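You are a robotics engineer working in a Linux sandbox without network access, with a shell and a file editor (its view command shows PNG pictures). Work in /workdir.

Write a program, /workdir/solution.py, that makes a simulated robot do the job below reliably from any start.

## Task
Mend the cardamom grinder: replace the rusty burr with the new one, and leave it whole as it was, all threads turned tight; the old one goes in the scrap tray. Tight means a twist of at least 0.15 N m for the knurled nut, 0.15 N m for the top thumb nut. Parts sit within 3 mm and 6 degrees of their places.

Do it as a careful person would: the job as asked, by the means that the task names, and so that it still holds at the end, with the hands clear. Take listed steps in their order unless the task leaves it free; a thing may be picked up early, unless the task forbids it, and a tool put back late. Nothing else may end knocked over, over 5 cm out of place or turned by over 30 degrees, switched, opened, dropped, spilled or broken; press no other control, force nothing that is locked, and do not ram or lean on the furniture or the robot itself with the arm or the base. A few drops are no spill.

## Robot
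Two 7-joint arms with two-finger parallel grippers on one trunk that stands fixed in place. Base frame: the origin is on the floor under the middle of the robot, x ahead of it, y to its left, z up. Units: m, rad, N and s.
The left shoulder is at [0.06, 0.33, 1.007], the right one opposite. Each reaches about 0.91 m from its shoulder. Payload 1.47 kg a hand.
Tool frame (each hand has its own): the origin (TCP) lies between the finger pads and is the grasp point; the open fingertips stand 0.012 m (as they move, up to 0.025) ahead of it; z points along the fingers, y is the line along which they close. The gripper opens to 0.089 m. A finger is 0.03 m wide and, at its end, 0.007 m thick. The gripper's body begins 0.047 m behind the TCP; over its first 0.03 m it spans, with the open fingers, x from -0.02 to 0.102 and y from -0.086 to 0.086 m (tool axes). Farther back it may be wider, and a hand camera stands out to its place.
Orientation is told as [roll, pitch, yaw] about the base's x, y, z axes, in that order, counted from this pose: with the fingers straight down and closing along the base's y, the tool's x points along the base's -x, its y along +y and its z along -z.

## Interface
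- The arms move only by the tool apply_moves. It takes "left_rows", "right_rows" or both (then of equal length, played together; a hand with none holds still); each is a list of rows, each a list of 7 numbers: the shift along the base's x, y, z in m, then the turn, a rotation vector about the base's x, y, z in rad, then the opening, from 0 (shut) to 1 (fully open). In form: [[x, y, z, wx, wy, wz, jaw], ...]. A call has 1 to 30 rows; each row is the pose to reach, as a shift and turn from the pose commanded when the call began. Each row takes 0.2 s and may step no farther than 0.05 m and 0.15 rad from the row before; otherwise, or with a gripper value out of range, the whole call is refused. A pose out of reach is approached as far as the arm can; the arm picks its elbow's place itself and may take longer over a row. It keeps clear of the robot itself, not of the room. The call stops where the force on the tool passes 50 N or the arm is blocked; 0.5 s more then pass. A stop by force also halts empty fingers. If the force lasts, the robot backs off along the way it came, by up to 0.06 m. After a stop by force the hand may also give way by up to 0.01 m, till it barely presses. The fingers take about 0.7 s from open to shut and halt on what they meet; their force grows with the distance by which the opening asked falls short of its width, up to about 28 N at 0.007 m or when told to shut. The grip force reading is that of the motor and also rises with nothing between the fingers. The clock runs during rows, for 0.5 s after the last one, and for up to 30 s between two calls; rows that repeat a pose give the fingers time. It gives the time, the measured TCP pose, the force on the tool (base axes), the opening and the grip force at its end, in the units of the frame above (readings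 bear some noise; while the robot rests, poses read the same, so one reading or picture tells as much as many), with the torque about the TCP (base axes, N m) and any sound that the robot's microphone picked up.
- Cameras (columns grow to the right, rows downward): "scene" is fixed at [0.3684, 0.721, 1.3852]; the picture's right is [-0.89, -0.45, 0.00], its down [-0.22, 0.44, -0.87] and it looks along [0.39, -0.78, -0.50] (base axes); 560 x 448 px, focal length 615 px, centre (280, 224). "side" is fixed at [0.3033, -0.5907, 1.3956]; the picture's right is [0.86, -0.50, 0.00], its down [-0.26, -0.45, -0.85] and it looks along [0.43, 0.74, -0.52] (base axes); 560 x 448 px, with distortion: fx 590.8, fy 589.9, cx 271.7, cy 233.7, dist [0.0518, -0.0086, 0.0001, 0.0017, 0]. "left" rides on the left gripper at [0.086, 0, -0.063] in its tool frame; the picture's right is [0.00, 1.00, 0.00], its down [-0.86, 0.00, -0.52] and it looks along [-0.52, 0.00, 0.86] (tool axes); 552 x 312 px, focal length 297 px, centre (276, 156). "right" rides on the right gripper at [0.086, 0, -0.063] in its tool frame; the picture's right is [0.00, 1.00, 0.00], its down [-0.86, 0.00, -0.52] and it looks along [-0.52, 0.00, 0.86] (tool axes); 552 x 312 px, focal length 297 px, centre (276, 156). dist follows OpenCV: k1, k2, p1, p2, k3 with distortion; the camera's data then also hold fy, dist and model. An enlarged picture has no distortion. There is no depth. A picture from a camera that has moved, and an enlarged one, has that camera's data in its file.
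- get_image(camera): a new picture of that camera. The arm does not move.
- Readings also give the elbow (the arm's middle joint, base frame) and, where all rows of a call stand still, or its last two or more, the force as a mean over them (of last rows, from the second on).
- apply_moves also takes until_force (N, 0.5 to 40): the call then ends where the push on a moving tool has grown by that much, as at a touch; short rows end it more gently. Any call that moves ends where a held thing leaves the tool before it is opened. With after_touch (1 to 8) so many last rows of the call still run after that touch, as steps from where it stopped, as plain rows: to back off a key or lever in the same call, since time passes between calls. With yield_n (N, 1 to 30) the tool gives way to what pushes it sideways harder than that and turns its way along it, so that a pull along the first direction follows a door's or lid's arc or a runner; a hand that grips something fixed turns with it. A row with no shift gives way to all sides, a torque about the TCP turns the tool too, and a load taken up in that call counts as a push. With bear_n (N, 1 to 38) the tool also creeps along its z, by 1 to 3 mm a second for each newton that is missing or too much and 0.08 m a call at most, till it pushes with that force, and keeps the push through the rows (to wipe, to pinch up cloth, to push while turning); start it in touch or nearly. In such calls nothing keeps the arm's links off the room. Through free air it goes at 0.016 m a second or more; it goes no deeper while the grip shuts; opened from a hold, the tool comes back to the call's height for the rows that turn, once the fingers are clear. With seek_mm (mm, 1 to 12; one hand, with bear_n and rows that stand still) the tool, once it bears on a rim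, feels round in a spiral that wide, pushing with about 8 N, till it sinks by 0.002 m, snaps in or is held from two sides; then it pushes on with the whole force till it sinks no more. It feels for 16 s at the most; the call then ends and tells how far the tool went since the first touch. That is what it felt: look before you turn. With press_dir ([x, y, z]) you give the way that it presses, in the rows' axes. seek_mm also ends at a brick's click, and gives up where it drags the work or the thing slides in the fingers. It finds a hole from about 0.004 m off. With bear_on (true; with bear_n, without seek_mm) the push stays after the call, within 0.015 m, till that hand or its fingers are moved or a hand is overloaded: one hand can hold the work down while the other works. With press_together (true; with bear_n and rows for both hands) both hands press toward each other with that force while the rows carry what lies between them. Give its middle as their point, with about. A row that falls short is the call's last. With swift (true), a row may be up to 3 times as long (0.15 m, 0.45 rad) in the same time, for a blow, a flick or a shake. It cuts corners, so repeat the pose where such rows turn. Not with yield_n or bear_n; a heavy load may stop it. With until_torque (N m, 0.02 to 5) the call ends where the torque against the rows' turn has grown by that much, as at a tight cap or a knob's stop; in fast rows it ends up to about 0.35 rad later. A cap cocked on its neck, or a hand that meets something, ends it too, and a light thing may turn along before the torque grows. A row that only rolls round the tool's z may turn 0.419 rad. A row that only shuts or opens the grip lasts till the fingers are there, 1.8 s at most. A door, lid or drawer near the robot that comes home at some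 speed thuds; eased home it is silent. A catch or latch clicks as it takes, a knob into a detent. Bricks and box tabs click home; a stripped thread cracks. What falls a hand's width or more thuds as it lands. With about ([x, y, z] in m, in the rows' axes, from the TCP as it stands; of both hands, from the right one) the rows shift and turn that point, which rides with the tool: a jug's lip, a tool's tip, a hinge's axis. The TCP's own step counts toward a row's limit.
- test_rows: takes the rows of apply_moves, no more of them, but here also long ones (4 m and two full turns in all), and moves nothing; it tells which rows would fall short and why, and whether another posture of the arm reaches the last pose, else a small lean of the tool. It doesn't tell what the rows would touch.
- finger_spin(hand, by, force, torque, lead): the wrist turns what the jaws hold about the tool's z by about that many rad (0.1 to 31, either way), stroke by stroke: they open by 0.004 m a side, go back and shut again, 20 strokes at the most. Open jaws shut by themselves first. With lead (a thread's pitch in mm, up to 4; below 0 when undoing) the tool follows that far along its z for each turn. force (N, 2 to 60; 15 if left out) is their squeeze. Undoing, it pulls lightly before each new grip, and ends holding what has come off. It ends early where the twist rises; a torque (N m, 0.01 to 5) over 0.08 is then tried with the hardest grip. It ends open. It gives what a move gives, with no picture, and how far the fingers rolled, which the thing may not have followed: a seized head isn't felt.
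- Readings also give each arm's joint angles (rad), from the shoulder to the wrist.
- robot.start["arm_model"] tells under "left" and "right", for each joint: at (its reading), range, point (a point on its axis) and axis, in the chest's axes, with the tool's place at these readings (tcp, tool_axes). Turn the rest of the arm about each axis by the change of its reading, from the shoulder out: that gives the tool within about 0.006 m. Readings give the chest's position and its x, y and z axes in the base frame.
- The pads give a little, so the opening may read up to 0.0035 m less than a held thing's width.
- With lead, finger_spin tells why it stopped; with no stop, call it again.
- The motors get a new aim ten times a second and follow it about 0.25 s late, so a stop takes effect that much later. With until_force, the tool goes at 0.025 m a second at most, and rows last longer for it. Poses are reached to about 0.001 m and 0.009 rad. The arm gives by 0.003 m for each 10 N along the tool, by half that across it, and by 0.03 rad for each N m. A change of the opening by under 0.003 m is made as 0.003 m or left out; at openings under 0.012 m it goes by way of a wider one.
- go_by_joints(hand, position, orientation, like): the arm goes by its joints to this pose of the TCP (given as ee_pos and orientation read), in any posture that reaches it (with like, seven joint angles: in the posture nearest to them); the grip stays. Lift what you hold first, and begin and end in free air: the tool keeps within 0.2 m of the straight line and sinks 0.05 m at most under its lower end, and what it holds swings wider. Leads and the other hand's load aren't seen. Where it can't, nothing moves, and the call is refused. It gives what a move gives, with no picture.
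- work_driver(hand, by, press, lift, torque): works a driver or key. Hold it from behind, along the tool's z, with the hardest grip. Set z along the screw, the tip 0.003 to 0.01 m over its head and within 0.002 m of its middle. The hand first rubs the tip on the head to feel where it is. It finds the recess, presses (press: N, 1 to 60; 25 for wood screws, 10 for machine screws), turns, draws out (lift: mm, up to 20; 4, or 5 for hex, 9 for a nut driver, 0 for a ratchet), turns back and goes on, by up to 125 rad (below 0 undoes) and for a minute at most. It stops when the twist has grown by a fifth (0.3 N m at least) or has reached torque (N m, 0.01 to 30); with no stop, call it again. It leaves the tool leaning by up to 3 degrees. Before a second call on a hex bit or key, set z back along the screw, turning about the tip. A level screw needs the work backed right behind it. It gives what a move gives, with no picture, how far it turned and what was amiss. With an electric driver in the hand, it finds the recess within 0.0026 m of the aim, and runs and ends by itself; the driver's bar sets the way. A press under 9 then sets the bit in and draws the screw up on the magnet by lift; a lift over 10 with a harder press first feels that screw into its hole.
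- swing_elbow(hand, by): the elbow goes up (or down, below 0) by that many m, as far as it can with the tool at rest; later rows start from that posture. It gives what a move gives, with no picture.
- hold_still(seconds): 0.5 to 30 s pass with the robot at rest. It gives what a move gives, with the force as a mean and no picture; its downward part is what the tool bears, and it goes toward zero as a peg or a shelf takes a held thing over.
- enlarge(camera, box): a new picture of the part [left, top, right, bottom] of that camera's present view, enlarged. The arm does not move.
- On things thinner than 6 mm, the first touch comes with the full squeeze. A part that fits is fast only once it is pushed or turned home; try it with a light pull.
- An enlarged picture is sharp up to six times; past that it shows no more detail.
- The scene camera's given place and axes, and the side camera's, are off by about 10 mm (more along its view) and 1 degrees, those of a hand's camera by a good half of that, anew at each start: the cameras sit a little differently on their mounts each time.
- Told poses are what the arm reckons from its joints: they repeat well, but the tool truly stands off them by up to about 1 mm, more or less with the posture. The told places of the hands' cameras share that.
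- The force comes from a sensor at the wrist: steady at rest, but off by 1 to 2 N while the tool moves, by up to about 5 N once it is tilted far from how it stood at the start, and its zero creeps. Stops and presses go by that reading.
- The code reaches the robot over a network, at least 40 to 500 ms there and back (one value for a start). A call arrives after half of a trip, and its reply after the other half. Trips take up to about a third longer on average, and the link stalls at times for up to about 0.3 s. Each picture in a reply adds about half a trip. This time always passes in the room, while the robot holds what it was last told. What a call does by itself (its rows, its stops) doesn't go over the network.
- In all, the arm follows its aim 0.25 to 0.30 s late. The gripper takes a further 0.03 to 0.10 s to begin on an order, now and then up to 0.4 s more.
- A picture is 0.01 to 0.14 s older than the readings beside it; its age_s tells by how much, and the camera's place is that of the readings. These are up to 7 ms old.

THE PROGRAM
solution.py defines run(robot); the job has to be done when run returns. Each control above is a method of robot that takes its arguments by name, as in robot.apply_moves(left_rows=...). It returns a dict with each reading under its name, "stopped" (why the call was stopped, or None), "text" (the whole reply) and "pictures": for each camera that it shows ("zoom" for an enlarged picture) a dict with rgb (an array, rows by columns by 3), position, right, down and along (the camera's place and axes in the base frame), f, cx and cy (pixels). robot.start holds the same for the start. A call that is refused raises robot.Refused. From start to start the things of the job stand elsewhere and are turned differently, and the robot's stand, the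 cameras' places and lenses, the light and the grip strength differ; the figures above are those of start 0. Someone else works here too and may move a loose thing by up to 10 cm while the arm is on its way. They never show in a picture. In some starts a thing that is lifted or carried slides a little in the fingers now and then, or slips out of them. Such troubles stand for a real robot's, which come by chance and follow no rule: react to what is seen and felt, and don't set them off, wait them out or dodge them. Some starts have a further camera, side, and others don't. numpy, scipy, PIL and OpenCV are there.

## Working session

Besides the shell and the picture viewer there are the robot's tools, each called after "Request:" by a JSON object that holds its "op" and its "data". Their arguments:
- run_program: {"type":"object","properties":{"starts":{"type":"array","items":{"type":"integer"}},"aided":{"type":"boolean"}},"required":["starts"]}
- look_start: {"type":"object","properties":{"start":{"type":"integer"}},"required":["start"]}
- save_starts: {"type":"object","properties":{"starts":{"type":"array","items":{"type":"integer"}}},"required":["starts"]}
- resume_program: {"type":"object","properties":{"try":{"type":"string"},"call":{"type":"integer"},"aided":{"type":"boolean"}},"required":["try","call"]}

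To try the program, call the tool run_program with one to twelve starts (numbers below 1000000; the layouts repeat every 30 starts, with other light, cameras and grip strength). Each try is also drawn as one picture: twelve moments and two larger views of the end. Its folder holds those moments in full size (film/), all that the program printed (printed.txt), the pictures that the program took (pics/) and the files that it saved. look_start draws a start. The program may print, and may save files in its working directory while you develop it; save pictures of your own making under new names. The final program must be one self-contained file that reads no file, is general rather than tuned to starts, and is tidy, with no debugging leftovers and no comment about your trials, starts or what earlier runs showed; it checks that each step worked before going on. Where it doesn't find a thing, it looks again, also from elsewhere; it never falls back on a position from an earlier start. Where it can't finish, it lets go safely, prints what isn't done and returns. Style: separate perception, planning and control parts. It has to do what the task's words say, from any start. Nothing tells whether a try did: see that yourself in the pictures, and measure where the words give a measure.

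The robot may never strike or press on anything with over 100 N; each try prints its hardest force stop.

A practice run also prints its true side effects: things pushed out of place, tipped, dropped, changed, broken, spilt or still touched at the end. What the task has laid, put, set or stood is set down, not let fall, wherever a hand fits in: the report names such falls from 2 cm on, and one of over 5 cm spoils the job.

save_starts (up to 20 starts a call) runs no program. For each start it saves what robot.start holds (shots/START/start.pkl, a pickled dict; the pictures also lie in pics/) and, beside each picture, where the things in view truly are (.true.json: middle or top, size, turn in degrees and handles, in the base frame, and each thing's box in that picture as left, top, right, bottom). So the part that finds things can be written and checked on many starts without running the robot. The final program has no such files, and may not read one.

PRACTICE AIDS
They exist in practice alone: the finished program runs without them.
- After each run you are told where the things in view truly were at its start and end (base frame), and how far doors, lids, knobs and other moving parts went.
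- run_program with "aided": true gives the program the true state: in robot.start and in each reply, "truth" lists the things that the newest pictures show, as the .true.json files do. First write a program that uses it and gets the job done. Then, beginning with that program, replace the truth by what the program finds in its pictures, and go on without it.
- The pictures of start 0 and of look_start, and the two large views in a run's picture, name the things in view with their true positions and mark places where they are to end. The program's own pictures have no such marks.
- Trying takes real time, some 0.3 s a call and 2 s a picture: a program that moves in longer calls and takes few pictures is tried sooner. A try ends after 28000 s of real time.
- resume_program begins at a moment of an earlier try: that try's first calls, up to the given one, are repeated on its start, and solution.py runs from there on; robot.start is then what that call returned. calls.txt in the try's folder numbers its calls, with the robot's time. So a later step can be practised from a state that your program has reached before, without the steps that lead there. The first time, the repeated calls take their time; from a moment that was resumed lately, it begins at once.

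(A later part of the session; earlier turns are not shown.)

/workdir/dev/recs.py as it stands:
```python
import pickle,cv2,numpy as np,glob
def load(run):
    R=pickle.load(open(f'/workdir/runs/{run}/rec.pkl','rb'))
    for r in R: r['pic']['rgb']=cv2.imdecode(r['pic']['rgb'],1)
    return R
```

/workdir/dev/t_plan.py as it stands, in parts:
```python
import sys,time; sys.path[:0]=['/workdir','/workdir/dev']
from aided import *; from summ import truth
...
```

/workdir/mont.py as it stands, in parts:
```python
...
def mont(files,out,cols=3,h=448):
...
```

```bash
cd /workdir && cat > dev/v1.py <<'E'
import sys; sys.path[:0]=['/workdir','/workdir/dev']
from recs import load; from mont import mont; import cv2
R=load(sys.argv[1]); a,b=int(sys.argv[2]),int(sys.argv[3])
ims=[]
for i,r in enumerate(R):
    if a<=i<b:
        im=r['pic']['rgb'][:,:,::-1].copy(); print(i,r['tag'],im.shape,round(r['pic']['f']),r['p'],r['w'])
        cv2.putText(im,f"{i} {r['tag']}",(3,16),0,.6,(0,255,255)); ims.append(im)
mont(ims,'m.png',int(sys.argv[4]),int(sys.argv[5]))
E
python3 dev/v1.py 010_start12 0 16 4 270; cat runs/010_start12/log.txt | cut -c1-200 | head -150
```

```text
0 survey (312, 552, 3) 297 [0.5904 0.0698 1.1492] 0.0889
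1 surveyL (312, 552, 3) 544 [0.5904 0.0698 1.1492] 0.0889
2 surveyR (312, 552, 3) 544 [0.5904 0.0698 1.1492] 0.0889
3 cal (312, 552, 3) 430 [0.6921 0.1735 0.9718] 0.0889
4 cal (312, 552, 3) 338 [0.6675 0.1788 0.952 ] 0.0889
5 cal (312, 552, 3) 378 [0.6675 0.1792 0.9521] 0.0889
6 cal (312, 552, 3) 378 [0.6678 0.1791 0.9523] 0.0889
7 seated top thumb nut (312, 552, 3) 568 [0.6918 0.1731 0.9393] 0.0436
8 held top thumb nut (312, 552, 3) 564 [0.6916 0.1736 0.9383] 0.024
9 parked top thumb nut (312, 552, 3) 489 [0.6724 0.0374 0.8155] 0.0381
10 seated grinder crank (312, 552, 3) 600 [0.6915 0.1735 0.94  ] 0.042
11 held grinder crank (312, 552, 3) 564 [0.6921 0.1726 0.9376] 0.022
12 parked grinder crank (312, 552, 3) 467 [0.7656 0.2509 0.8116] 0.0361
13 seated knurled nut (312, 552, 3) 680 [0.6919 0.1728 0.9404] 0.0539
14 held knurled nut (312, 552, 3) 564 [0.6918 0.1733 0.9368] 0.0332
15 parked knurled nut (312, 552, 3) 492 [0.7306 0.3095 0.8125] 0.0475
survey   t=5.7 p=[0.5904 0.0698 1.1492] e=[ 0.4 -0.2 -0.8] q7=0.672 F=[-0.1  0.   0.2] Mz=0.0 w=0.0889  B[0.692, 0.173]-62.0 
[0.136, 0.037, 0.421, 1.667, -0.349, 0.998, 0.672]
rate 0.2
gap 0.015 burr clearance 0.0176
at       t=19.9 p=[0.6917 0.1733 0.9193] e=[-0.3  0.3 -0.1] q7=0.105 F=[ 0.  -0.2  0.1] Mz=0.01 w=0.0436 top thumb nut [0.692, 0.173, 0.903] y-62.0 t0 rel [ 0.4  0.3 16.3] B[0.692, 0.173]-62.0 
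grip     t=23.2 p=[0.6918 0.1731 0.9192] e=[-0.2  0.1 -0.2] q7=-2.683 F=[0.1 0.4 0.2] Mz=-0.05 w=0.0235 top thumb nut [0.692, 0.173, 0.903] y-62.0 t0 rel [-0.2 -0.1 16.2] B[0.692, 0.173]-62.0 
undo     t=27.4 p=[0.692  0.1729 0.9201] e=[ 0.  -0.1 -1.2] q7=2.693 F=[ 0.3  0.  -1.9] Mz=0.04 w=0.0235 top thumb nut [0.692, 0.173, 0.904] y-99.0 t0 rel [ 0.1  0.1 16.1] B[0.692, 0.173]-62.0 
undo     t=36.1 p=[0.6923 0.1729 0.9225] e=[ 0.3 -0.1  0.3] q7=2.838 F=[-0.2  0.1  2.8] Mz=-0.02 w=0.0235 top thumb nut [0.692, 0.173, 0.905] y-132.0 t0 rel [ 0.4 -0.  17.5] B[0.692, 0.173]-62.0 
undo     t=44.8 p=[0.6917 0.1735 0.9212] e=[-0.3  0.5 -1.9] q7=2.852 F=[-3.4  1.5 -2.4] Mz=-0.01 w=0.024 top thumb nut [0.692, 0.173, 0.906] y-166.0 t0 rel [-0.5 -0.3 15.2] B[0.692, 0.173]-62.0 
undo     t=53.2 p=[0.6921 0.1732 0.9238] e=[ 0.1  0.2 -0.2] q7=2.854 F=[ 0.4 -0.3 -1.9] Mz=-0.03 w=0.0235 top thumb nut [0.692, 0.173, 0.907] y162.0 t0 rel [-0.  -0.2 16.8] B[0.692, 0.173]-62.0 
undo     t=61.1 p=[0.6925 0.1731 0.9243] e=[ 0.5  0.1 -0.7] q7=2.847 F=[-0.1  0.1 -0.9] Mz=0.0 w=0.0235 top thumb nut [0.692, 0.173, 0.908] y129.0 t0 rel [ 0.4 -0.3 16.3] B[0.692, 0.173]-62.0 
undo     t=69.1 p=[0.6923 0.173  0.9252] e=[ 0.3  0.  -0.7] q7=2.85 F=[ 0.   0.4 -0.9] Mz=0.01 w=0.0235 top thumb nut [0.692, 0.173, 0.909] y95.0 t0 rel [ 0.3 -0.1 16.2] B[0.692, 0.173]-62.0 
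pull     t=69.8 p=[0.6923 0.173  0.9252] e=[ 0.3  0.  -2.2] q7=2.848 F=[ 0.3  0.1 -2.9] Mz=0.03 w=0.0235 top thumb nut [0.692, 0.173, 0.909] y95.0 t0 rel [ 0.3 -0.1 16.2] B[0.692, 0.173]-62.0 
undo     t=78.6 p=[0.6925 0.1729 0.9274] e=[ 0.5 -0.1  0.6] q7=2.857 F=[ 2.5 -0.9  0.8] Mz=0.01 w=0.024 top thumb nut [0.691, 0.173, 0.909] y62.0 t0 rel [ 1.5 -0.6 18.4] B[0.692, 0.173]-62.0 
pull     t=79.3 p=[0.6926 0.1729 0.9275] e=[ 0.6 -0.1 -0.8] q7=2.854 F=[ 1.1 -0.4 -0.6] Mz=0.01 w=0.024 top thumb nut [0.691, 0.173, 0.909] y61.0 t0 rel [ 1.5 -0.6 18.5] B[0.692, 0.173]-62.0 
lifted   t=80.1 p=[0.6916 0.1736 0.9383] e=[-0.4  0.6 -0.1] q7=2.852 F=[-0.1  0.2 -0.9] Mz=0.0 w=0.024 top thumb nut [0.691, 0.174, 0.92] y61.0 t0 rel [ 0.8  0.1 18.3] B[0.692, 0.173]-62.0 
above    t=88.7 p=[0.6726 0.0371 0.7717] e=[-0.5 -0.2  0.3] q7=-0.791 F=[-0.1  0.1 -0.6] Mz=0.0 w=0.024 top thumb nut [0.673, 0.037, 0.753] y-174.0 t0 rel [ 0.2 -0.3 18.7] B[0.692, 0.173]-62.0 
down     t=89.9 p=[0.6731 0.0375 0.7656] e=[0.  0.2 0. ] q7=-0.791 F=[-0.2  0.   0.4] Mz=0.0 w=0.024 top thumb nut [0.673, 0.037, 0.747] y-174.0 t0 rel [ 0.5  0.2 18.6] B[0.692, 0.173]-62.0 ['stopped 
parked   t=91.8 p=[0.6724 0.0374 0.8155] e=[-0.7  0.1 -0.1] q7=-0.803 F=[ 0.   0.2 -0.3] Mz=-0.01 w=0.0381 top thumb nut [0.673, 0.037, 0.747] y-174.0 t0 rel [ 0.5 -0.4 68.5] B[0.692, 0.173]-62.0 
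at       t=96.5 p=[0.6919 0.1733 0.9071] e=[-0.1  0.3 -0.4] q7=-1.168 F=[0.1 0.2 0. ] Mz=0.01 w=0.042 grinder crank [0.691, 0.142, 0.894] y-91.0 t7 rel [31.3  0.4 13. ] B[0.692, 0.173]-62.0 
grip     t=97.7 p=[0.6918 0.1733 0.907 ] e=[-0.2  0.3 -0.5] q7=-1.168 F=[0.2 0.1 0.1] Mz=0.0 w=0.022 grinder crank [0.691, 0.142, 0.894] y-91.0 t7 rel [31.3  0.3 12.9] B[0.692, 0.173]-62.0 
lifted   t=98.9 p=[0.6921 0.1726 0.9376] e=[ 0.1 -0.4 -0.9] q7=-1.178 F=[ 0.3  0.1 -0.5] Mz=0.0 w=0.022 grinder crank [0.691, 0.141, 0.925] y-91.0 t7 rel [31.6  0.5 12.5] B[0.692, 0.173]-62.0 
above    t=104.4 p=[0.7663 0.2506 0.7752] e=[ 0.9 -0.2  3.7] q7=0.56 F=[ 0.1 -0.3  0.4] Mz=0.0 w=0.022 grinder crank [0.795, 0.262, 0.763] y22.0 t5 rel [30.8  0.3 12.4] B[0.692, 0.173]-62.0 
down     t=105.9 p=[0.766  0.2505 0.762 ] e=[ 0.6 -0.3  0. ] q7=0.56 F=[-0.5  0.3  1.2] Mz=0.0 w=0.022 grinder crank [0.794, 0.262, 0.752] y22.0 t1 rel [30.3 -0.1 10. ] B[0.692, 0.173]-62.0 ['stopped 
parked   t=107.9 p=[0.7656 0.2509 0.8116] e=[ 0.2  0.1 -0.4] q7=0.555 F=[-0.1  0.4 -0.2] Mz=0.0 w=0.0361 grinder crank [0.794, 0.262, 0.752] y22.0 t0 rel [30.5  0.5 59.6] B[0.692, 0.173]-62.0 
at       t=112.6 p=[0.692  0.1732 0.8963] e=[ 0.   0.2 -0.3] q7=0.103 F=[-0.1 -0.1  0.1] Mz=0.0 w=0.0539 knurled nut [0.692, 0.173, 0.876] y-62.0 t0 rel [ 0.1  0.2 20.3] B[0.692, 0.173]-62.0 
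grip     t=116.2 p=[0.6922 0.173  0.8968] e=[0.2 0.  0.2] q7=-2.667 F=[-0.5 -0.2  0.1] Mz=0.07 w=0.0328 knurled nut [0.692, 0.173, 0.876] y-62.0 t0 rel [ 0.2  0.  20.8] B[0.692, 0.173]-62.0 
undo     t=119.5 p=[0.6924 0.1729 0.898 ] e=[ 0.4 -0.1 -0.8] q7=2.684 F=[ 0.6 -0.2 -2.5] Mz=0.03 w=0.0312 knurled nut [0.692, 0.173, 0.877] y-104.0 t0 rel [ 0.4 -0.2 21. ] B[0.692, 0.173]-62.0 
undo     t=128.0 p=[0.6927 0.1729 0.8992] e=[ 0.7 -0.1 -0.7] q7=2.838 F=[ 3.5 -0.9 -2.9] Mz=-0.02 w=0.0317 knurled nut [0.692, 0.173, 0.878] y-139.0 t0 rel [ 0.8 -0.2 21.2] B[0.692, 0.173]-62.0 
undo     t=136.8 p=[0.6921 0.1732 0.9   ] e=[ 0.1  0.2 -1. ] q7=2.831 F=[ 0.2  0.3 -1.5] Mz=-0.03 w=0.0332 knurled nut [0.692, 0.173, 0.879] y-172.0 t0 rel [ 0.  -0.2 21. ] B[0.692, 0.173]-62.0 
undo     t=144.8 p=[0.6926 0.1728 0.901 ] e=[ 0.6 -0.2 -1.2] q7=2.852 F=[ 0.6  0.2 -2.7] Mz=0.01 w=0.0341 knurled nut [0.692, 0.173, 0.88] y155.0 t0 rel [ 0.6 -0.1 21. ] B[0.692, 0.173]-62.0 
undo     t=153.2 p=[0.6925 0.173  0.9022] e=[ 0.5  0.  -1.1] q7=2.854 F=[ 0.2  0.4 -3. ] Mz=0.02 w=0.0332 knurled nut [0.692, 0.173, 0.881] y122.0 t0 rel [ 0.5 -0.2 21.2] B[0.692, 0.173]-62.0 
undo     t=161.2 p=[0.6924 0.1731 0.903 ] e=[ 0.4  0.1 -1.4] q7=2.854 F=[-0.1  0.3 -1.4] Mz=-0.02 w=0.0317 knurled nut [0.692, 0.173, 0.883] y88.0 t0 rel [ 0.4 -0.3 20. ] B[0.692, 0.173]-62.0 
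undo     t=169.5 p=[0.6922 0.1734 0.9051] e=[ 0.2  0.4 -0.5] q7=2.854 F=[-0.1 -0.1 -0.4] Mz=0.0 w=0.0332 knurled nut [0.692, 0.174, 0.884] y54.0 t0 rel [ 0.4  0.5 21.1] B[0.692, 0.173]-62.0 
pull     t=170.3 p=[0.6922 0.1736 0.9066] e=[ 0.2  0.6 -0.5] q7=2.852 F=[-0.2  0.2 -0.6] Mz=0.01 w=0.0332 knurled nut [0.692, 0.174, 0.886] y54.0 t0 rel [ 0.3  0.3 20.6] B[0.692, 0.173]-62.0 
lifted   t=171.4 p=[0.6918 0.1733 0.9368] e=[-0.2  0.3 -0.8] q7=2.857 F=[ 0.   0.2 -0.6] Mz=-0.01 w=0.0332 knurled nut [0.691, 0.173, 0.916] y54.0 t0 rel [ 0.5 -0.6 20.8] B[0.692, 0.173]-62.0 
above    t=177.4 p=[0.7308 0.3106 0.7702] e=[ 0.   0.4 -0.4] q7=0.557 F=[-0.3  0.3 -0.6] Mz=0.0 w=0.0332 knurled nut [0.731, 0.311, 0.749] y-73.0 t0 rel [ 0.3 -0.3 21.2] B[0.692, 0.173]-62.0 
down     t=178.6 p=[0.7313 0.3104 0.7627] e=[ 0.5  0.2 -0. ] q7=0.557 F=[0.3 0.2 0.5] Mz=0.0 w=0.0332 knurled nut [0.731, 0.311, 0.742] y-73.0 t0 rel [-0.1 -0.7 20.7] B[0.692, 0.173]-62.0 ['stopped in
parked   t=180.6 p=[0.7306 0.3095 0.8125] e=[-0.2 -0.7 -0.2] q7=0.553 F=[-0.3  0.3 -0.4] Mz=0.01 w=0.0475 knurled nut [0.731, 0.311, 0.742] y-73.0 t0 rel [ 0.8 -1.2 70.5] B[0.692, 0.173]-62.0 
at       t=186.7 p=[0.6919 0.1731 0.8773] e=[-0.1  0.1 -0.7] q7=-0.695 F=[-0.1  0.2  0.2] Mz=0.0 w=0.0317 grinder hopper [0.692, 0.173, 0.842] y-62.0 t0 rel [ 0.2  0.  35.3] B[0.692, 0.173]-62.0 
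grip     t=187.7 p=[0.6919 0.1734 0.8781] e=[-0.1  0.4  0.1] q7=-0.695 F=[-0.5  0.4  0.2] Mz=-0.02 w=0.02 grinder hopper [0.692, 0.173, 0.842] y-62.0 t0 rel [ 0.5  0.2 36.1] B[0.692, 0.173]-62.0 
lifted   t=190.2 p=[0.692  0.1727 0.977 ] e=[ 0.  -0.3  0. ] q7=-0.723 F=[ 0.   0.2 -1.7] Mz=0.0 w=0.02 grinder hopper [0.692, 0.173, 0.941] y-62.0 t0 rel [-0.2 -0.1 36. ] B[0.692, 0.173]-62.0 
above    t=194.5 p=[0.6499 0.298  0.8101] e=[-0.1 -0.3  0.1] q7=0.099 F=[ 0.   0.2 -1.5] Mz=0.0 w=0.02 grinder hopper [0.65, 0.298, 0.774] y-4.0 t0 rel [ 0.1  0.1 36.1] B[0.692, 0.173]-62.0 
down     t=195.7 p=[0.6501 0.297  0.8023] e=[ 0.1 -1.3  0. ] q7=0.103 F=[ 0.3  0.3 -0.1] Mz=0.01 w=0.02 grinder hopper [0.65, 0.297, 0.766] y-4.0 t0 rel [-0.2  0.1 36.3] B[0.692, 0.173]-62.0 ['stopped
parked   t=198.4 p=[0.6494 0.2983 0.8522] e=[-0.6 -0.  -0.1] q7=0.086 F=[-0.2  0.4 -0.1] Mz=-0.01 w=0.0337 grinder hopper [0.65, 0.297, 0.766] y-4.0 t0 rel [ 0.5  1.4 86.2] B[0.692, 0.173]-62.0 
at       t=203.2 p=[0.6879 0.1741 0.8421] e=[-0.3  0.1 -0.7] q7=0.3 F=[0.1 0.1 0.3] Mz=-0.01 w=0.0664 grinding ring [0.692, 0.173, 0.816] y-62.0 t0 rel [-12.6  -0.   23.2] B[0.692, 0.173]-62.0 
grip     t=204.9 p=[0.6879 0.174  0.8423] e=[-0.3  0.  -0.5] q7=0.3 F=[0.2 0.1 0. ] Mz=-0.02 w=0.0449 grinding ring [0.692, 0.173, 0.816] y-62.0 t0 rel [-12.7  -0.1  23.4] B[0.692, 0.173]-62.0 
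lifted   t=207.2 p=[0.6884 0.174  0.9493] e=[ 0.2  0.  -0.5] q7=0.178 F=[ 0.1  0.1 -1.5] Mz=-0.01 w=0.0449 grinding ring [0.692, 0.173, 0.923] y-62.0 t0 rel [-13.1   0.   23.1] B[0.692, 0.173]-62.0 
above    t=209.7 p=[0.6117 0.0845 0.7832] e=[0.3 0.1 0.4] q7=1.904 F=[ 0.4 -0.1 -1.3] Mz=0.0 w=0.0449 grinding ring [0.616, 0.085, 0.757] y-43.0 t1 rel [-12.6  -0.1  23.4] B[0.692, 0.173]-62.0 
down     t=211.0 p=[0.6116 0.0843 0.7742] e=[ 0.2 -0.1  0. ] q7=1.948 F=[ 0.   0.1 -0.3] Mz=-0.02 w=0.0449 grinding ring [0.616, 0.085, 0.748] y-43.0 t0 rel [-12.6  -0.3  23.4] B[0.692, 0.173]-62.0 ['
parked   t=213.1 p=[0.6119 0.085  0.8245] e=[0.5 0.6 0.3] q7=1.705 F=[ 0.1  0.3 -0.1] Mz=-0.03 w=0.0605 grinding ring [0.616, 0.085, 0.748] y-43.0 t0 rel [-43.7   0.5  62.9] B[0.692, 0.173]-62.0 
at       t=219.0 p=[0.6874 0.1748 0.8542] e=[ 0.3  0.6 -0. ] q7=0.293 F=[-0.1  0.   0.2] Mz=0.0 w=0.0385 rusty burr [0.692, 0.173, 0.82] y-62.0 t0 rel [-17.1   0.6  30. ] B[0.692, 0.173]-62.0 
grip     t=220.2 p=[0.6873 0.1746 0.8542] e=[ 0.2  0.4 -0. ] q7=0.293 F=[0.1 0.1 0.2] Mz=0.0 w=0.018 rusty burr [0.692, 0.173, 0.82] y-62.0 t0 rel [-17.1   0.4  30. ] B[0.692, 0.173]-62.0 
lifted   t=222.8 p=[0.6873 0.174  0.9618] e=[ 0.2 -0.2  0.6] q7=0.164 F=[ 0.1  0.1 -0.7] Mz=-0.01 w=0.018 rusty burr [0.692, 0.173, 0.928] y-62.0 t0 rel [-17.   -0.2  29.6] B[0.692, 0.173]-62.0 
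tray 0.02 0
above    t=226.2 p=[ 0.7031 -0.071   0.7993] e=[0.4 0.3 1.1] q7=0.314 F=[-0.2  0.1 -0.6] Mz=-0.01 w=0.018 rusty burr [0.707, -0.074, 0.765] y-80.0 t0 rel [-17.2   0.3  30.1] B[0.692, 0.173]-62.0 
down     t=227.4 p=[ 0.7027 -0.0713  0.7903] e=[-0.  0. -0.] q7=0.318 F=[ 0.  -0.1  0.6] Mz=-0.03 w=0.018 rusty burr [0.707, -0.074, 0.757] y-80.0 t0 rel [-16.4  -0.1  29.4] B[0.692, 0.173]-62.0 ['sto
parked   t=229.5 p=[ 0.703  -0.0708  0.8405] e=[0.3 0.5 0.2] q7=0.286 F=[0.2 0.  0.3] Mz=-0.01 w=0.0319 rusty burr [0.707, -0.074, 0.756] y-80.0 t0 rel [-47.9   0.1  69.8] B[0.692, 0.173]-62.0 
pick clearance new burr 0.0176 (np.float64(0.7852977365939411), 0.66)
picked   t=238.1 p=[0.7422 0.0246 0.786 ] e=[-0.2  0.2 -0.2] q7=1.593 F=[-0.3 -0.1  0.1] Mz=-0.02 w=0.0176 new burr [0.746, 0.028, 0.753] y100.0 t0 rel [-16.2   0.2  29.2] B[0.692, 0.173]-62.0 
up       t=239.0 p=[0.7421 0.0245 0.8051] e=[-0.3  0.1 -1.1] q7=1.578 F=[-0.1  0.  -0.4] Mz=-0.01 w=0.0176 new burr [0.746, 0.028, 0.772] y100.0 t0 rel [-16.1   0.3  29.4] B[0.692, 0.173]-62.0 
near     t=242.3 p=[0.6579 0.1817 0.956 ] e=[-0.1  0.2 -1.2] q7=0.03 F=[ 0.   0.2 -0.7] Mz=-0.02 w=0.0176 new burr [0.663, 0.181, 0.922] y41.0 t0 rel [-16.8  -0.5  30. ] B[0.692, 0.173]-62.0 
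over     t=243.2 p=[0.6868 0.1738 0.957 ] e=[-0.3 -0.4 -0.2] q7=0.04 F=[ 0.2  0.1 -1. ] Mz=-0.03 w=0.0176 new burr [0.692, 0.173, 0.923] y41.0 t0 rel [-16.7  -0.4  30.1] B[0.692, 0.173]-62.0 
push     t=248.3 p=[0.6868 0.1739 0.8541] e=[-0.3 -0.3  0.1] q7=0.066 F=[0.  0.  0.7] Mz=0.01 w=0.0176 new burr [0.692, 0.173, 0.82] y42.0 t0 rel [-16.8  -0.3  30.1] B[0.692, 0.173]-62.0 ['stopped in 
fitted   t=250.6 p=[0.6869 0.1743 0.9421] e=[-0.2  0.1  0.1] q7=0.044 F=[0.3 0.2 0.1] Mz=-0.03 w=0.0299 new burr [0.692, 0.173, 0.82] y42.0 t0 rel [-70.9   0.3  99.5] B[0.692, 0.173]-62.0 
pick clearance grinding ring 0.017191535341160424 (np.float64(0.4849507934406659), 0.66)
picked   t=257.2 p=[0.6124 0.0832 0.7747] e=[-0.1  0.  -0.1] q7=1.791 F=[0.  0.  0.1] Mz=-0.01 w=0.0451 grinding ring [0.616, 0.085, 0.748] y-43.0 t0 rel [-13.2   0.1  23.5] B[0.692, 0.173]-62.0 
up       t=258.1 p=[0.6128 0.0835 0.7944] e=[ 0.3  0.3 -0.4] q7=1.756 F=[ 0.1  0.1 -1.7] Mz=-0.01 w=0.0451 grinding ring [0.616, 0.085, 0.768] y-43.0 t0 rel [-13.4   0.1  23. ] B[0.692, 0.173]-62.0 
near     t=261.0 p=[0.6591 0.1808 0.9463] e=[ 0.1 -0.4  0.5] q7=-0.01 F=[ 0.1  0.  -1.4] Mz=-0.01 w=0.0449 grinding ring [0.662, 0.18, 0.92] y-85.0 t0 rel [-13.7   0.2  22.6] B[0.692, 0.173]-62.0 
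over     t=261.8 p=[0.6883 0.1733 0.9457] e=[ 0.1 -0.7 -0.1] q7=-0.019 F=[ 0.1  0.1 -1.4] Mz=-0.04 w=0.0449 grinding ring [0.692, 0.173, 0.919] y-85.0 t0 rel [-13.5  -0.6  23.3] B[0.692, 0.173]-62.0 
push     t=266.9 p=[0.6884 0.1743 0.8425] e=[ 0.2  0.3 -0.1] q7=-0.035 F=[ 0.4 -0.1  0.1] Mz=-0.02 w=0.0449 grinding ring [0.692, 0.173, 0.816] y-85.0 t0 rel [-13.3   0.4  23.2] B[0.692, 0.173]-62.0 [
fitted   t=269.2 p=[0.6879 0.174  0.9418] e=[-0.3  0.  -0.2] q7=-0.021 F=[0.  0.  0.3] Mz=-0.01 w=0.0576 grinding ring [0.692, 0.173, 0.816] y-85.0 t0 rel [-74.1  -0.1 101.7] B[0.692, 0.173]-62.0 
pick clearance grinder hopper 0.017699221504870494 (np.float64(-0.06981317007977303), np.float64(0.0))
MOVED grinder hopper [0.65  0.297 0.737] [0.679 0.307 0.737]
pick clearance grinder hopper 0.01766175276972693 (np.float64(-0.06981317007977339), np.float64(0.0))
picked   t=278.4 p=[0.6795 0.3069 0.8014] e=[ 0.5 -0.1 -0.6] q7=-0.072 F=[0.1 0.1 0.1] Mz=0.0 w=0.02 grinder hopper [0.679, 0.307, 0.766] y-4.0 t0 rel [-0.6 -0.1 35.4] B[0.692, 0.173]-62.0 
up       t=279.3 p=[0.6788 0.3066 0.822 ] e=[-0.2 -0.4  0. ] q7=-0.068 F=[ 0.   0.1 -1.5] Mz=-0.01 w=0.02 grinder hopper [0.678, 0.307, 0.786] y-4.0 t0 rel [-0.9 -0.3 36. ] B[0.692, 0.173]-62.0 
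near     t=282.6 p=[0.6776 0.1986 0.9727] e=[-0.3 -0.9 -0.3] q7=-0.836 F=[-0.1  0.2 -1.5] Mz=0.0 w=0.02 grinder hopper [0.677, 0.199, 0.937] y-62.0 t0 rel [-0.6  0.3 35.7] B[0.692, 0.173]-62.0 
over     t=283.6 p=[0.6912 0.1728 0.9724] e=[-0.8 -0.2 -0.6] q7=-0.799 F=[-0.1  0.1 -1.7] Mz=0.0 w=0.02 grinder hopper [0.691, 0.173, 0.937] y-62.0 t0 rel [-0.2 -0.  35.4] B[0.692, 0.173]-62.0 
push     t=288.3 p=[0.692  0.1725 0.8775] e=[ 0.  -0.5  0. ] q7=-0.791 F=[-0.2  0.2 -1.6] Mz=-0.01 w=0.02 grinder hopper [0.692, 0.173, 0.842] y-62.0 t0 rel [-0.4 -0.3 35.5] B[0.692, 0.173]-62.0 ['sto
fitted   t=290.4 p=[0.6915 0.1723 0.9413] e=[-0.5 -0.7 -0.7] q7=-0.796 F=[ 0.  -0.1 -0.6] Mz=-0.01 w=0.0323 grinder hopper [0.692, 0.173, 0.842] y-62.0 t0 rel [-0.2 -1.1 99.3] B[0.692, 0.173]-62.0 
pick clearance knurled nut 0.011016080725971624 (np.float64(-0.9283083821465515), 0)
picked   t=296.7 p=[0.7308 0.3108 0.7622] e=[-0.2 -0.2 -0.4] q7=-0.866 F=[-0.4  0.1  0.1] Mz=0.0 w=0.0317 knurled nut [0.731, 0.31, 0.742] y-74.0 t0 rel [ 0.8  0.3 20.2] B[0.692, 0.173]-62.0 
up       t=297.6 p=[0.7314 0.3108 0.7835] e=[ 0.4 -0.2  0.9] q7=-0.867 F=[0.1 0.1 0. ] Mz=0.0 w=0.0317 knurled nut [0.731, 0.311, 0.763] y-74.0 t0 rel [-0.3  0.2 20.5] B[0.692, 0.173]-62.0 
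near     t=300.3 p=[0.6623 0.1793 0.9342] e=[-0.6 -0.9  0.6] q7=0.002 F=[-0.1  0.1 -0.5] Mz=0.01 w=0.0317 knurled nut [0.663, 0.179, 0.914] y-35.0 t0 rel [ 0.8  0.1 20.2] B[0.692, 0.173]-62.0 
over     t=301.3 p=[0.6919 0.1727 0.9333] e=[-0.1 -0.3 -0.3] q7=0.002 F=[-0.1  0.  -0.7] Mz=0.0 w=0.0317 knurled nut [0.692, 0.173, 0.913] y-35.0 t0 rel [ 0.1 -0.3 20.3] B[0.692, 0.173]-62.0 
push     t=303.4 p=[0.6915 0.1734 0.9034] e=[-0.5  0.4  0.1] q7=0.002 F=[0.1 0.  0.4] Mz=0.0 w=0.0317 knurled nut [0.692, 0.173, 0.883] y-35.0 t0 rel [ 0.6  0.3 20.4] B[0.692, 0.173]-62.0 ['stopped in
press    t=304.2 p=[0.6915 0.1734 0.9034] e=[-0.5  0.4  0.8] q7=0.002 F=[-0.1 -0.1  0.3] Mz=0.01 w=0.0317 knurled nut [0.692, 0.173, 0.883] y-35.0 t0 rel [ 0.6  0.3 20.4] B[0.692, 0.173]-62.0 
screw    t=306.6 p=[0.6927 0.1729 0.9028] e=[ 0.7 -0.1  0.7] q7=-2.674 F=[1.3 1.8 2.3] Mz=0.01 w=0.0317 knurled nut [0.692, 0.173, 0.883] y161.0 t0 rel [ 0.8  0.1 19.8] B[0.692, 0.173]-62.0 
screw    t=317.0 p=[0.6918 0.173  0.9014] e=[-0.2  0.   0.5] q7=-2.831 F=[-0.4  0.3 -0.1] Mz=-0.01 w=0.0317 knurled nut [0.692, 0.173, 0.882] y-166.0 t0 rel [-0.2  0.1 19.4] B[0.692, 0.173]-62.0 
screw    t=326.6 p=[0.6923 0.1727 0.9   ] e=[ 0.3 -0.3  0.2] q7=-2.841 F=[-0.3  2.1  0.1] Mz=-0.02 w=0.0332 knurled nut [0.692, 0.173, 0.88] y-132.0 t0 rel [ 0.3  0.2 20. ] B[0.692, 0.173]-62.0 
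screw    t=334.6 p=[0.6921 0.1733 0.899 ] e=[0.1 0.3 0.4] q7=-2.861 F=[ 0.1  0.1 -0.1] Mz=0.03 w=0.0341 knurled nut [0.692, 0.173, 0.879] y-99.0 t0 rel [ 0.1 -0.3 20. ] B[0.692, 0.173]-62.0 
screw    t=343.8 p=[0.6923 0.1731 0.898 ] e=[0.3 0.1 0.5] q7=-2.841 F=[-0.2 -0.1 -0.2] Mz=0.02 w=0.0332 knurled nut [0.692, 0.173, 0.878] y-66.0 t0 rel [ 0.3 -0.1 20. ] B[0.692, 0.173]-62.0 
screw    t=354.8 p=[0.6915 0.1731 0.8963] e=[-0.5  0.1 -0.1] q7=-2.857 F=[-3.6  1.1  0.4] Mz=0.01 w=0.0317 knurled nut [0.692, 0.173, 0.877] y-32.0 t0 rel [-0.5  0.  19.3] B[0.692, 0.173]-62.0 
screw    t=367.5 p=[0.6916 0.173  0.8947] e=[-0.4  0.  -0.5] q7=-2.838 F=[ 0.  -0.1 -1.9] Mz=-0.03 w=0.0332 knurled nut [0.692, 0.173, 0.876] y1.0 t0 rel [-0.4  0.1 18.7] B[0.692, 0.173]-62.0 
screw    t=374.7 p=[0.6921 0.1722 0.8969] e=[ 0.1 -0.8  1.8] q7=1.85 F=[ 0.4 -0.1  0.1] Mz=-0.04 w=0.0341 knurled nut [0.692, 0.173, 0.876] y-32.0 t0 rel [ 0.9  0.1 20.9] B[0.692, 0.173]-62.0 ['stoppe
tight    t=375.5 p=[0.6921 0.1722 0.8969] e=[ 0.1 -0.8  1.8] q7=1.827 F=[ 0.1 -0.3 -0.1] Mz=0.07 w=0.0341 knurled nut [0.692, 0.173, 0.876] y-33.0 t0 rel [ 0.9  0.  20.9] B[0.692, 0.173]-62.0 
tight    t=376.3 p=[0.692  0.1722 0.8969] e=[ 0.  -0.8  1.8] q7=1.798 F=[-0.2 -0.3  0.4] Mz=0.08 w=0.0341 knurled nut [0.692, 0.173, 0.876] y-35.0 t0 rel [ 0.9  0.1 20.9] B[0.692, 0.173]-62.0 
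tight    t=377.1 p=[0.692  0.1722 0.8969] e=[ 0.  -0.8  1.8] q7=1.777 F=[-0.8 -0.1  0.9] Mz=0.17 w=0.0341 knurled nut [0.692, 0.173, 0.876] y-36.0 t0 rel [ 0.9  0.1 20.9] B[0.692, 0.173]-62.0 
tight    t=377.8 p=[0.692  0.1722 0.8969] e=[ 0.  -0.8  1.8] q7=1.749 F=[ 0.5 -0.2  0. ] Mz=0.2 w=0.0341 knurled nut [0.692, 0.173, 0.876] y-38.0 t0 rel [ 0.8  0.1 20.9] B[0.692, 0.173]-62.0 
tight    t=378.6 p=[0.692  0.1722 0.8969] e=[ 0.  -0.8  1.8] q7=1.719 F=[ 0.1  0.  -0.2] Mz=0.16 w=0.0337 knurled nut [0.692, 0.173, 0.876] y-38.0 t0 rel [ 0.8  0.1 20.9] B[0.692, 0.173]-62.0 
tight    t=379.4 p=[0.692  0.1722 0.8969] e=[ 0.  -0.8  1.8] q7=1.689 F=[-0.5  0.   0.1] Mz=0.13 w=0.0337 knurled nut [0.692, 0.173, 0.876] y-38.0 t0 rel [ 0.8  0.  20.9] B[0.692, 0.173]-62.0 
tight    t=380.1 p=[0.6919 0.1723 0.8969] e=[-0.1 -0.7  1.8] q7=1.656 F=[-0.2  0.1  0.2] Mz=0.12 w=0.0337 knurled nut [0.692, 0.173, 0.876] y-38.0 t0 rel [ 0.7  0.1 20.9] B[0.692, 0.173]-62.0 
tight    t=380.9 p=[0.6919 0.1724 0.8969] e=[-0.1 -0.6  1.8] q7=1.632 F=[ 0.   0.  -0.1] Mz=0.08 w=0.0332 knurled nut [0.692, 0.173, 0.876] y-38.0 t0 rel [ 0.6  0.1 20.9] B[0.692, 0.173]-62.0 
tight    t=381.7 p=[0.6919 0.1723 0.8969] e=[-0.1 -0.7  1.8] q7=1.6 F=[-0.1  0.1 -0.1] Mz=0.06 w=0.0332 knurled nut [0.692, 0.173, 0.876] y-38.0 t0 rel [ 0.7  0.1 20.9] B[0.692, 0.173]-62.0 
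tight    t=382.4 p=[0.6919 0.1723 0.8969] e=[-0.1 -0.7  1.8] q7=1.574 F=[ 0.1  0.2 -0.1] Mz=0.04 w=0.0328 knurled nut [0.692, 0.173, 0.876] y-38.0 t0 rel [ 0.7  0.  20.9] B[0.692, 0.173]-62.0 
tight    t=383.2 p=[0.6919 0.1723 0.8969] e=[-0.1 -0.7  1.8] q7=1.545 F=[-0.2  0.1  0. ] Mz=0.01 w=0.0323 knurled nut [0.692, 0.173, 0.876] y-38.0 t0 rel [ 0.7  0.  20.9] B[0.692, 0.173]-62.0 
tight    t=384.0 p=[0.6919 0.1723 0.8969] e=[-0.1 -0.7  1.8] q7=1.517 F=[ 0.   0.  -0.1] Mz=-0.06 w=0.0319 knurled nut [0.692, 0.173, 0.876] y-38.0 t0 rel [ 0.7  0.  20.9] B[0.692, 0.173]-62.0 
fitted   t=385.9 p=[0.6925 0.1734 0.9441] e=[0.5 0.4 2.1] q7=1.525 F=[ 0.3  0.3 -0.2] Mz=-0.01 w=0.0464 knurled nut [0.692, 0.173, 0.876] y-38.0 t0 rel [-0.5 -0.3 68.1] B[0.692, 0.173]-62.0 
pick clearance grinder crank 0.012833825659682902 (np.float64(0.3839724354387525), 0)
picked   t=394.0 p=[0.766  0.25   0.7661] e=[ 0.3 -0.6  2.6] q7=0.463 F=[0.2 0.2 0. ] Mz=-0.01 w=0.022 grinder crank [0.794, 0.262, 0.752] y22.0 t0 rel [30.4 -0.6 14.2] B[0.692, 0.173]-62.0 
up       t=394.9 p=[0.7662 0.2507 0.7859] e=[0.5 0.1 2.4] q7=0.463 F=[ 0.4  0.4 -0.3] Mz=-0.01 w=0.022 grinder crank [0.794, 0.262, 0.772] y22.0 t0 rel [30.1  0.  13.8] B[0.692, 0.173]-62.0 
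near     t=399.6 p=[0.693  0.2029 0.937 ] e=[ 0.5 -0.1  2.5] q7=-1.312 F=[ 0.1  0.1 -0.4] Mz=-0.01 w=0.022 grinder crank [0.692, 0.172, 0.923] y-91.0 t0 rel [31.   0.5 13.8] B[0.692, 0.173]-62.0 
over     t=400.6 p=[0.692  0.1727 0.9367] e=[ 0.  -0.3  2.2] q7=-1.265 F=[ 0.  -0.1 -0.6] Mz=-0.01 w=0.022 grinder crank [0.691, 0.142, 0.922] y-91.0 t0 rel [30.8  0.5 14.5] B[0.692, 0.173]-62.0 
push     t=402.6 p=[0.6921 0.1731 0.9099] e=[0.1 0.1 0. ] q7=-1.26 F=[0.4 0.  0.3] Mz=-0.01 w=0.022 grinder crank [0.692, 0.143, 0.896] y-91.0 t0 rel [30.2 -0.3 13.8] B[0.692, 0.173]-62.0 ['stopped in
push     t=405.1 p=[0.6928 0.1729 0.9116] e=[-0.2 -0.1  0. ] q7=-1.26 F=[-0.2  0.3 -0.6] Mz=-0.01 w=0.022 grinder crank [0.692, 0.142, 0.898] y-91.0 t0 rel [31.   0.3 13.4] B[0.692, 0.173]-62.0 ['stop
push     t=407.9 p=[0.6926 0.1732 0.9094] e=[ 1.1 -0.7  0. ] q7=-1.262 F=[-0.3 -0.2  0.5] Mz=0.0 w=0.022 grinder crank [0.692, 0.143, 0.896] y-91.0 t0 rel [30.3  0.1 13.2] B[0.692, 0.173]-62.0 ['stopp
fitted   t=410.4 p=[0.6916 0.174  0.9418] e=[ 0.1  0.1 -0.2] q7=-1.267 F=[0.1 0.1 0. ] Mz=-0.01 w=0.0341 grinder crank [0.692, 0.142, 0.894] y-90.0 t7 rel [32.2 -0.9 47.6] B[0.692, 0.173]-62.0 
pick clearance top thumb nut 0.0176 (np.float64(-1.6472017234307905), 0)
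picked   t=417.5 p=[0.6737 0.0359 0.7629] e=[ 0.7 -0.1 -0.5] q7=-1.091 F=[ 0.4 -0.2  0. ] Mz=0.0 w=0.0235 top thumb nut [0.674, 0.036, 0.747] y-174.0 t0 rel [-0.1 -0.3 15.9] B[0.692, 0.173]-62.0 
up       t=418.3 p=[0.6732 0.0364 0.7809] e=[ 0.2  0.4 -2.5] q7=-1.094 F=[-0.3  0.3 -1.2] Mz=-0.01 w=0.0235 top thumb nut [0.673, 0.037, 0.765] y-174.0 t0 rel [-0.5  0.2 15.9] B[0.692, 0.173]-62.0 
near     t=422.1 p=[0.6631 0.1802 0.9346] e=[ 0.2 -0.   0.2] q7=0.003 F=[ 0.1 -0.1 -0.6] Mz=0.0 w=0.0235 top thumb nut [0.663, 0.18, 0.919] y-94.0 t0 rel [-0.   0.2 15.6] B[0.692, 0.173]-62.0 
over     t=423.0 p=[0.6924 0.1725 0.9359] e=[ 0.4 -0.5  1.5] q7=0.003 F=[ 0.   0.3 -0.3] Mz=0.0 w=0.0235 top thumb nut [0.692, 0.173, 0.92] y-94.0 t0 rel [-0.5 -0.4 15.9] B[0.692, 0.173]-62.0 
push     t=424.3 p=[0.6924 0.173  0.9249] e=[0.4 0.  0. ] q7=0.003 F=[ 0.4 -0.2  0.5] Mz=0.0 w=0.0235 top thumb nut [0.692, 0.173, 0.909] y-94.0 t0 rel [-0.4  0.1 15.9] B[0.692, 0.173]-62.0 ['stopped 
press    t=425.1 p=[0.6924 0.173  0.9249] e=[0.4 0.  0.7] q7=0.003 F=[0.5 0.  0.2] Mz=0.0 w=0.0235 top thumb nut [0.692, 0.173, 0.909] y-94.0 t0 rel [-0.4  0.1 15.9] B[0.692, 0.173]-62.0 
screw    t=427.4 p=[0.6918 0.1729 0.9241] e=[-0.2 -0.1  0.4] q7=-2.684 F=[-0.5 -0.5  0.4] Mz=-0.01 w=0.0235 top thumb nut [0.692, 0.173, 0.909] y103.0 t0 rel [-0.2  0.1 15.1] B[0.692, 0.173]-62.0 
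screw    t=435.8 p=[0.6926 0.1725 0.9225] e=[ 0.6 -0.5 -0.3] q7=-2.829 F=[ 0.5 -0.4 -0.1] Mz=-0.03 w=0.0235 top thumb nut [0.692, 0.173, 0.908] y136.0 t0 rel [ 0.8  0.4 14.5] B[0.692, 0.173]-62.0 
screw    t=443.7 p=[0.6921 0.1727 0.922 ] e=[ 0.1 -0.3  0.1] q7=-2.845 F=[ 0.  -0.2 -0.1] Mz=0.01 w=0.024 top thumb nut [0.692, 0.173, 0.907] y170.0 t0 rel [ 0.2  0.3 15. ] B[0.692, 0.173]-62.0 
screw    t=452.1 p=[0.6926 0.1731 0.921 ] e=[0.6 0.1 0. ] q7=-2.861 F=[-0.5 -1.  -0.2] Mz=0.02 w=0.0235 top thumb nut [0.692, 0.173, 0.906] y-158.0 t0 rel [ 0.6 -0.1 15. ] B[0.692, 0.173]-62.0 
screw    t=460.2 p=[0.6926 0.1728 0.92  ] e=[ 0.6 -0.2 -0.1] q7=-2.838 F=[ 0.1 -0.4  0.1] Mz=-0.03 w=0.0235 top thumb nut [0.692, 0.173, 0.905] y-124.0 t0 rel [ 0.7  0.1 15. ] B[0.692, 0.173]-62.0 
screw    t=471.2 p=[0.6923 0.1728 0.9194] e=[ 0.3 -0.2  0.2] q7=-2.862 F=[-0.1 -0.1 -0.3] Mz=-0.03 w=0.0235 top thumb nut [0.692, 0.173, 0.904] y-91.0 t0 rel [ 0.4  0.2 15.4] B[0.692, 0.173]-62.0 
screw    t=482.1 p=[0.6922 0.1729 0.9178] e=[ 0.2 -0.1 -0.5] q7=-2.841 F=[-0.2  0.1  0. ] Mz=-0.01 w=0.024 top thumb nut [0.692, 0.173, 0.903] y-57.0 t0 rel [ 0.2  0.1 14.8] B[0.692, 0.173]-62.0 
screw    t=488.1 p=[0.6921 0.173  0.918 ] e=[ 0.1  0.  -0.2] q7=2.002 F=[-0.6  0.8 -0.2] Mz=-0.08 w=0.0235 top thumb nut [0.692, 0.173, 0.903] y-90.0 t0 rel [ 0.1 -0.1 15. ] B[0.692, 0.173]-62.0 ['sto
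tight    t=488.8 p=[0.6921 0.173  0.918 ] e=[ 0.1  0.  -0.2] q7=1.977 F=[-0.2  0.1 -0.2] Mz=0.1 w=0.0235 top thumb nut [0.692, 0.173, 0.903] y-92.0 t0 rel [ 0.1 -0.1 15. ] B[0.692, 0.173]-62.0 
tight    t=489.6 p=[0.6921 0.173  0.918 ] e=[ 0.1  0.  -0.2] q7=1.95 F=[ 0.  -0.1  0. ] Mz=0.12 w=0.0235 top thumb nut [0.692, 0.173, 0.903] y-93.0 t0 rel [ 0.1 -0.1 15. ] B[0.692, 0.173]-62.0 
tight    t=490.4 p=[0.6921 0.173  0.918 ] e=[ 0.1  0.  -0.2] q7=1.92 F=[ 0.2 -0.4  0. ] Mz=0.15 w=0.0235 top thumb nut [0.692, 0.173, 0.903] y-95.0 t0 rel [ 0.1 -0.1 15. ] B[0.692, 0.173]-62.0 
tight    t=491.1 p=[0.6921 0.173  0.918 ] e=[ 0.1  0.  -0.2] q7=1.899 F=[ 0.1 -0.4  0. ] Mz=0.15 w=0.0235 top thumb nut [0.692, 0.173, 0.903] y-97.0 t0 rel [ 0.1 -0.1 15. ] B[0.692, 0.173]-62.0 
tight    t=491.9 p=[0.6921 0.173  0.918 ] e=[ 0.1  0.  -0.2] q7=1.868 F=[-0.2  0.1 -0.1] Mz=0.16 w=0.0235 top thumb nut [0.692, 0.173, 0.903] y-98.0 t0 rel [ 0.  -0.1 15. ] B[0.692, 0.173]-62.0 
tight    t=492.7 p=[0.6921 0.173  0.918 ] e=[ 0.1  0.  -0.2] q7=1.84 F=[0.1 0.1 0. ] Mz=0.16 w=0.0235 top thumb nut [0.692, 0.173, 0.903] y-100.0 t0 rel [ 0.  -0.1 15. ] B[0.692, 0.173]-62.0 
tight    t=493.4 p=[0.6921 0.173  0.918 ] e=[ 0.1  0.  -0.2] q7=1.81 F=[-0.1  0.  -0.1] Mz=0.18 w=0.0235 top thumb nut [0.692, 0.173, 0.903] y-101.0 t0 rel [ 0.  -0.1 15. ] B[0.692, 0.173]-62.0 
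tight    t=494.2 p=[0.6921 0.173  0.918 ] e=[ 0.1  0.  -0.2] q7=1.789 F=[-0.1 -0.2 -0.3] Mz=0.21 w=0.0235 top thumb nut [0.692, 0.173, 0.903] y-101.0 t0 rel [ 0.  -0.1 15. ] B[0.692, 0.173]-62.0 
tight    t=495.0 p=[0.6921 0.173  0.918 ] e=[ 0.1  0.  -0.2] q7=1.761 F=[0.1 0.  0. ] Mz=0.18 w=0.0235 top thumb nut [0.692, 0.173, 0.903] y-102.0 t0 rel [ 0.  -0.1 15. ] B[0.692, 0.173]-62.0 
tight    t=495.8 p=[0.6921 0.173  0.918 ] e=[ 0.1  0.  -0.2] q7=1.726 F=[ 0.7 -0.1  0. ] Mz=0.21 w=0.0235 top thumb nut [0.692, 0.173, 0.903] y-102.0 t0 rel [ 0.  -0.1 15. ] B[0.692, 0.173]-62.0 
tight    t=496.6 p=[0.6921 0.1731 0.918 ] e=[ 0.1  0.1 -0.2] q7=1.696 F=[-0.1 -0.1  0. ] Mz=0.24 w=0.0235 top thumb nut [0.692, 0.173, 0.903] y-102.0 t0 rel [-0.1 -0.1 15. ] B[0.692, 0.173]-62.0 
tight    t=497.3 p=[0.6921 0.1731 0.918 ] e=[ 0.1  0.1 -0.2] q7=1.677 F=[ 0.2 -0.1  0. ] Mz=0.22 w=0.0235 top thumb nut [0.692, 0.173, 0.903] y-103.0 t0 rel [-0.1 -0.1 15. ] B[0.692, 0.173]-62.0 
fitted   t=499.2 p=[0.6924 0.1725 0.9429] e=[ 0.4 -0.5  0.9] q7=1.674 F=[0.1 0.1 0.2] Mz=0.0 w=0.0361 top thumb nut [0.692, 0.173, 0.903] y-103.0 t0 rel [ 0.5 -0.5 39.9] B[0.692, 0.173]-62.0 
real 1730.4114508628845
```

View /workdir/m.png

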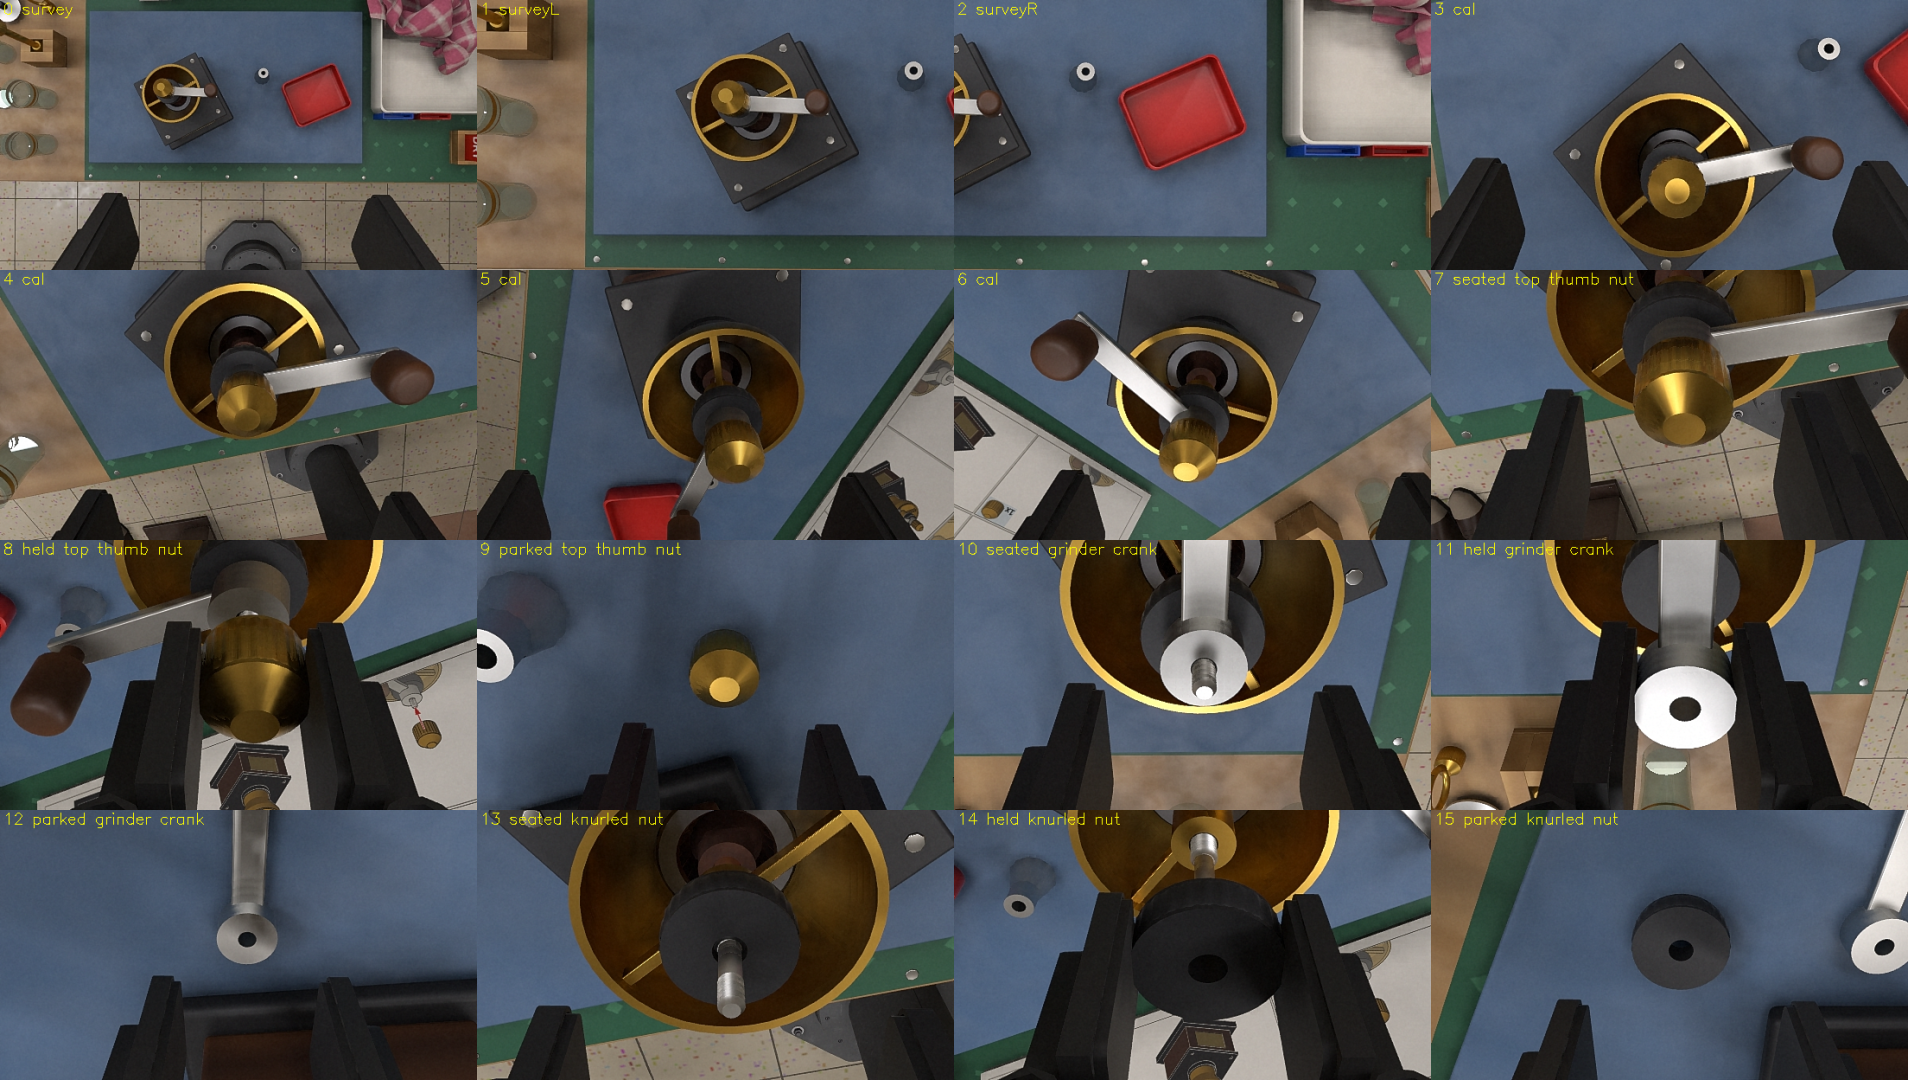

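```bash
cd /workdir && python3 dev/v1.py 010_start12 16 52 6 180 | cut -c1-60 >/dev/null; python3 - <<'E'
import sys; sys.path[:0]=['/workdir','/workdir/dev']
from recs import load; from mont import mont; import cv2
R=load('010_start12'); print(len(R))
ims=[]
for i,r in enumerate(R):
    im=r['pic']['rgb'][:,:,::-1].copy(); cv2.putText(im,f"{i} {r['tag']}",(3,16),0,.6,(0,255,255)); ims.append(im)
mont(ims[16:32],'m.png',4,270); mont(ims[32:],'m2.png',4,216)
E
```

```text
50
```

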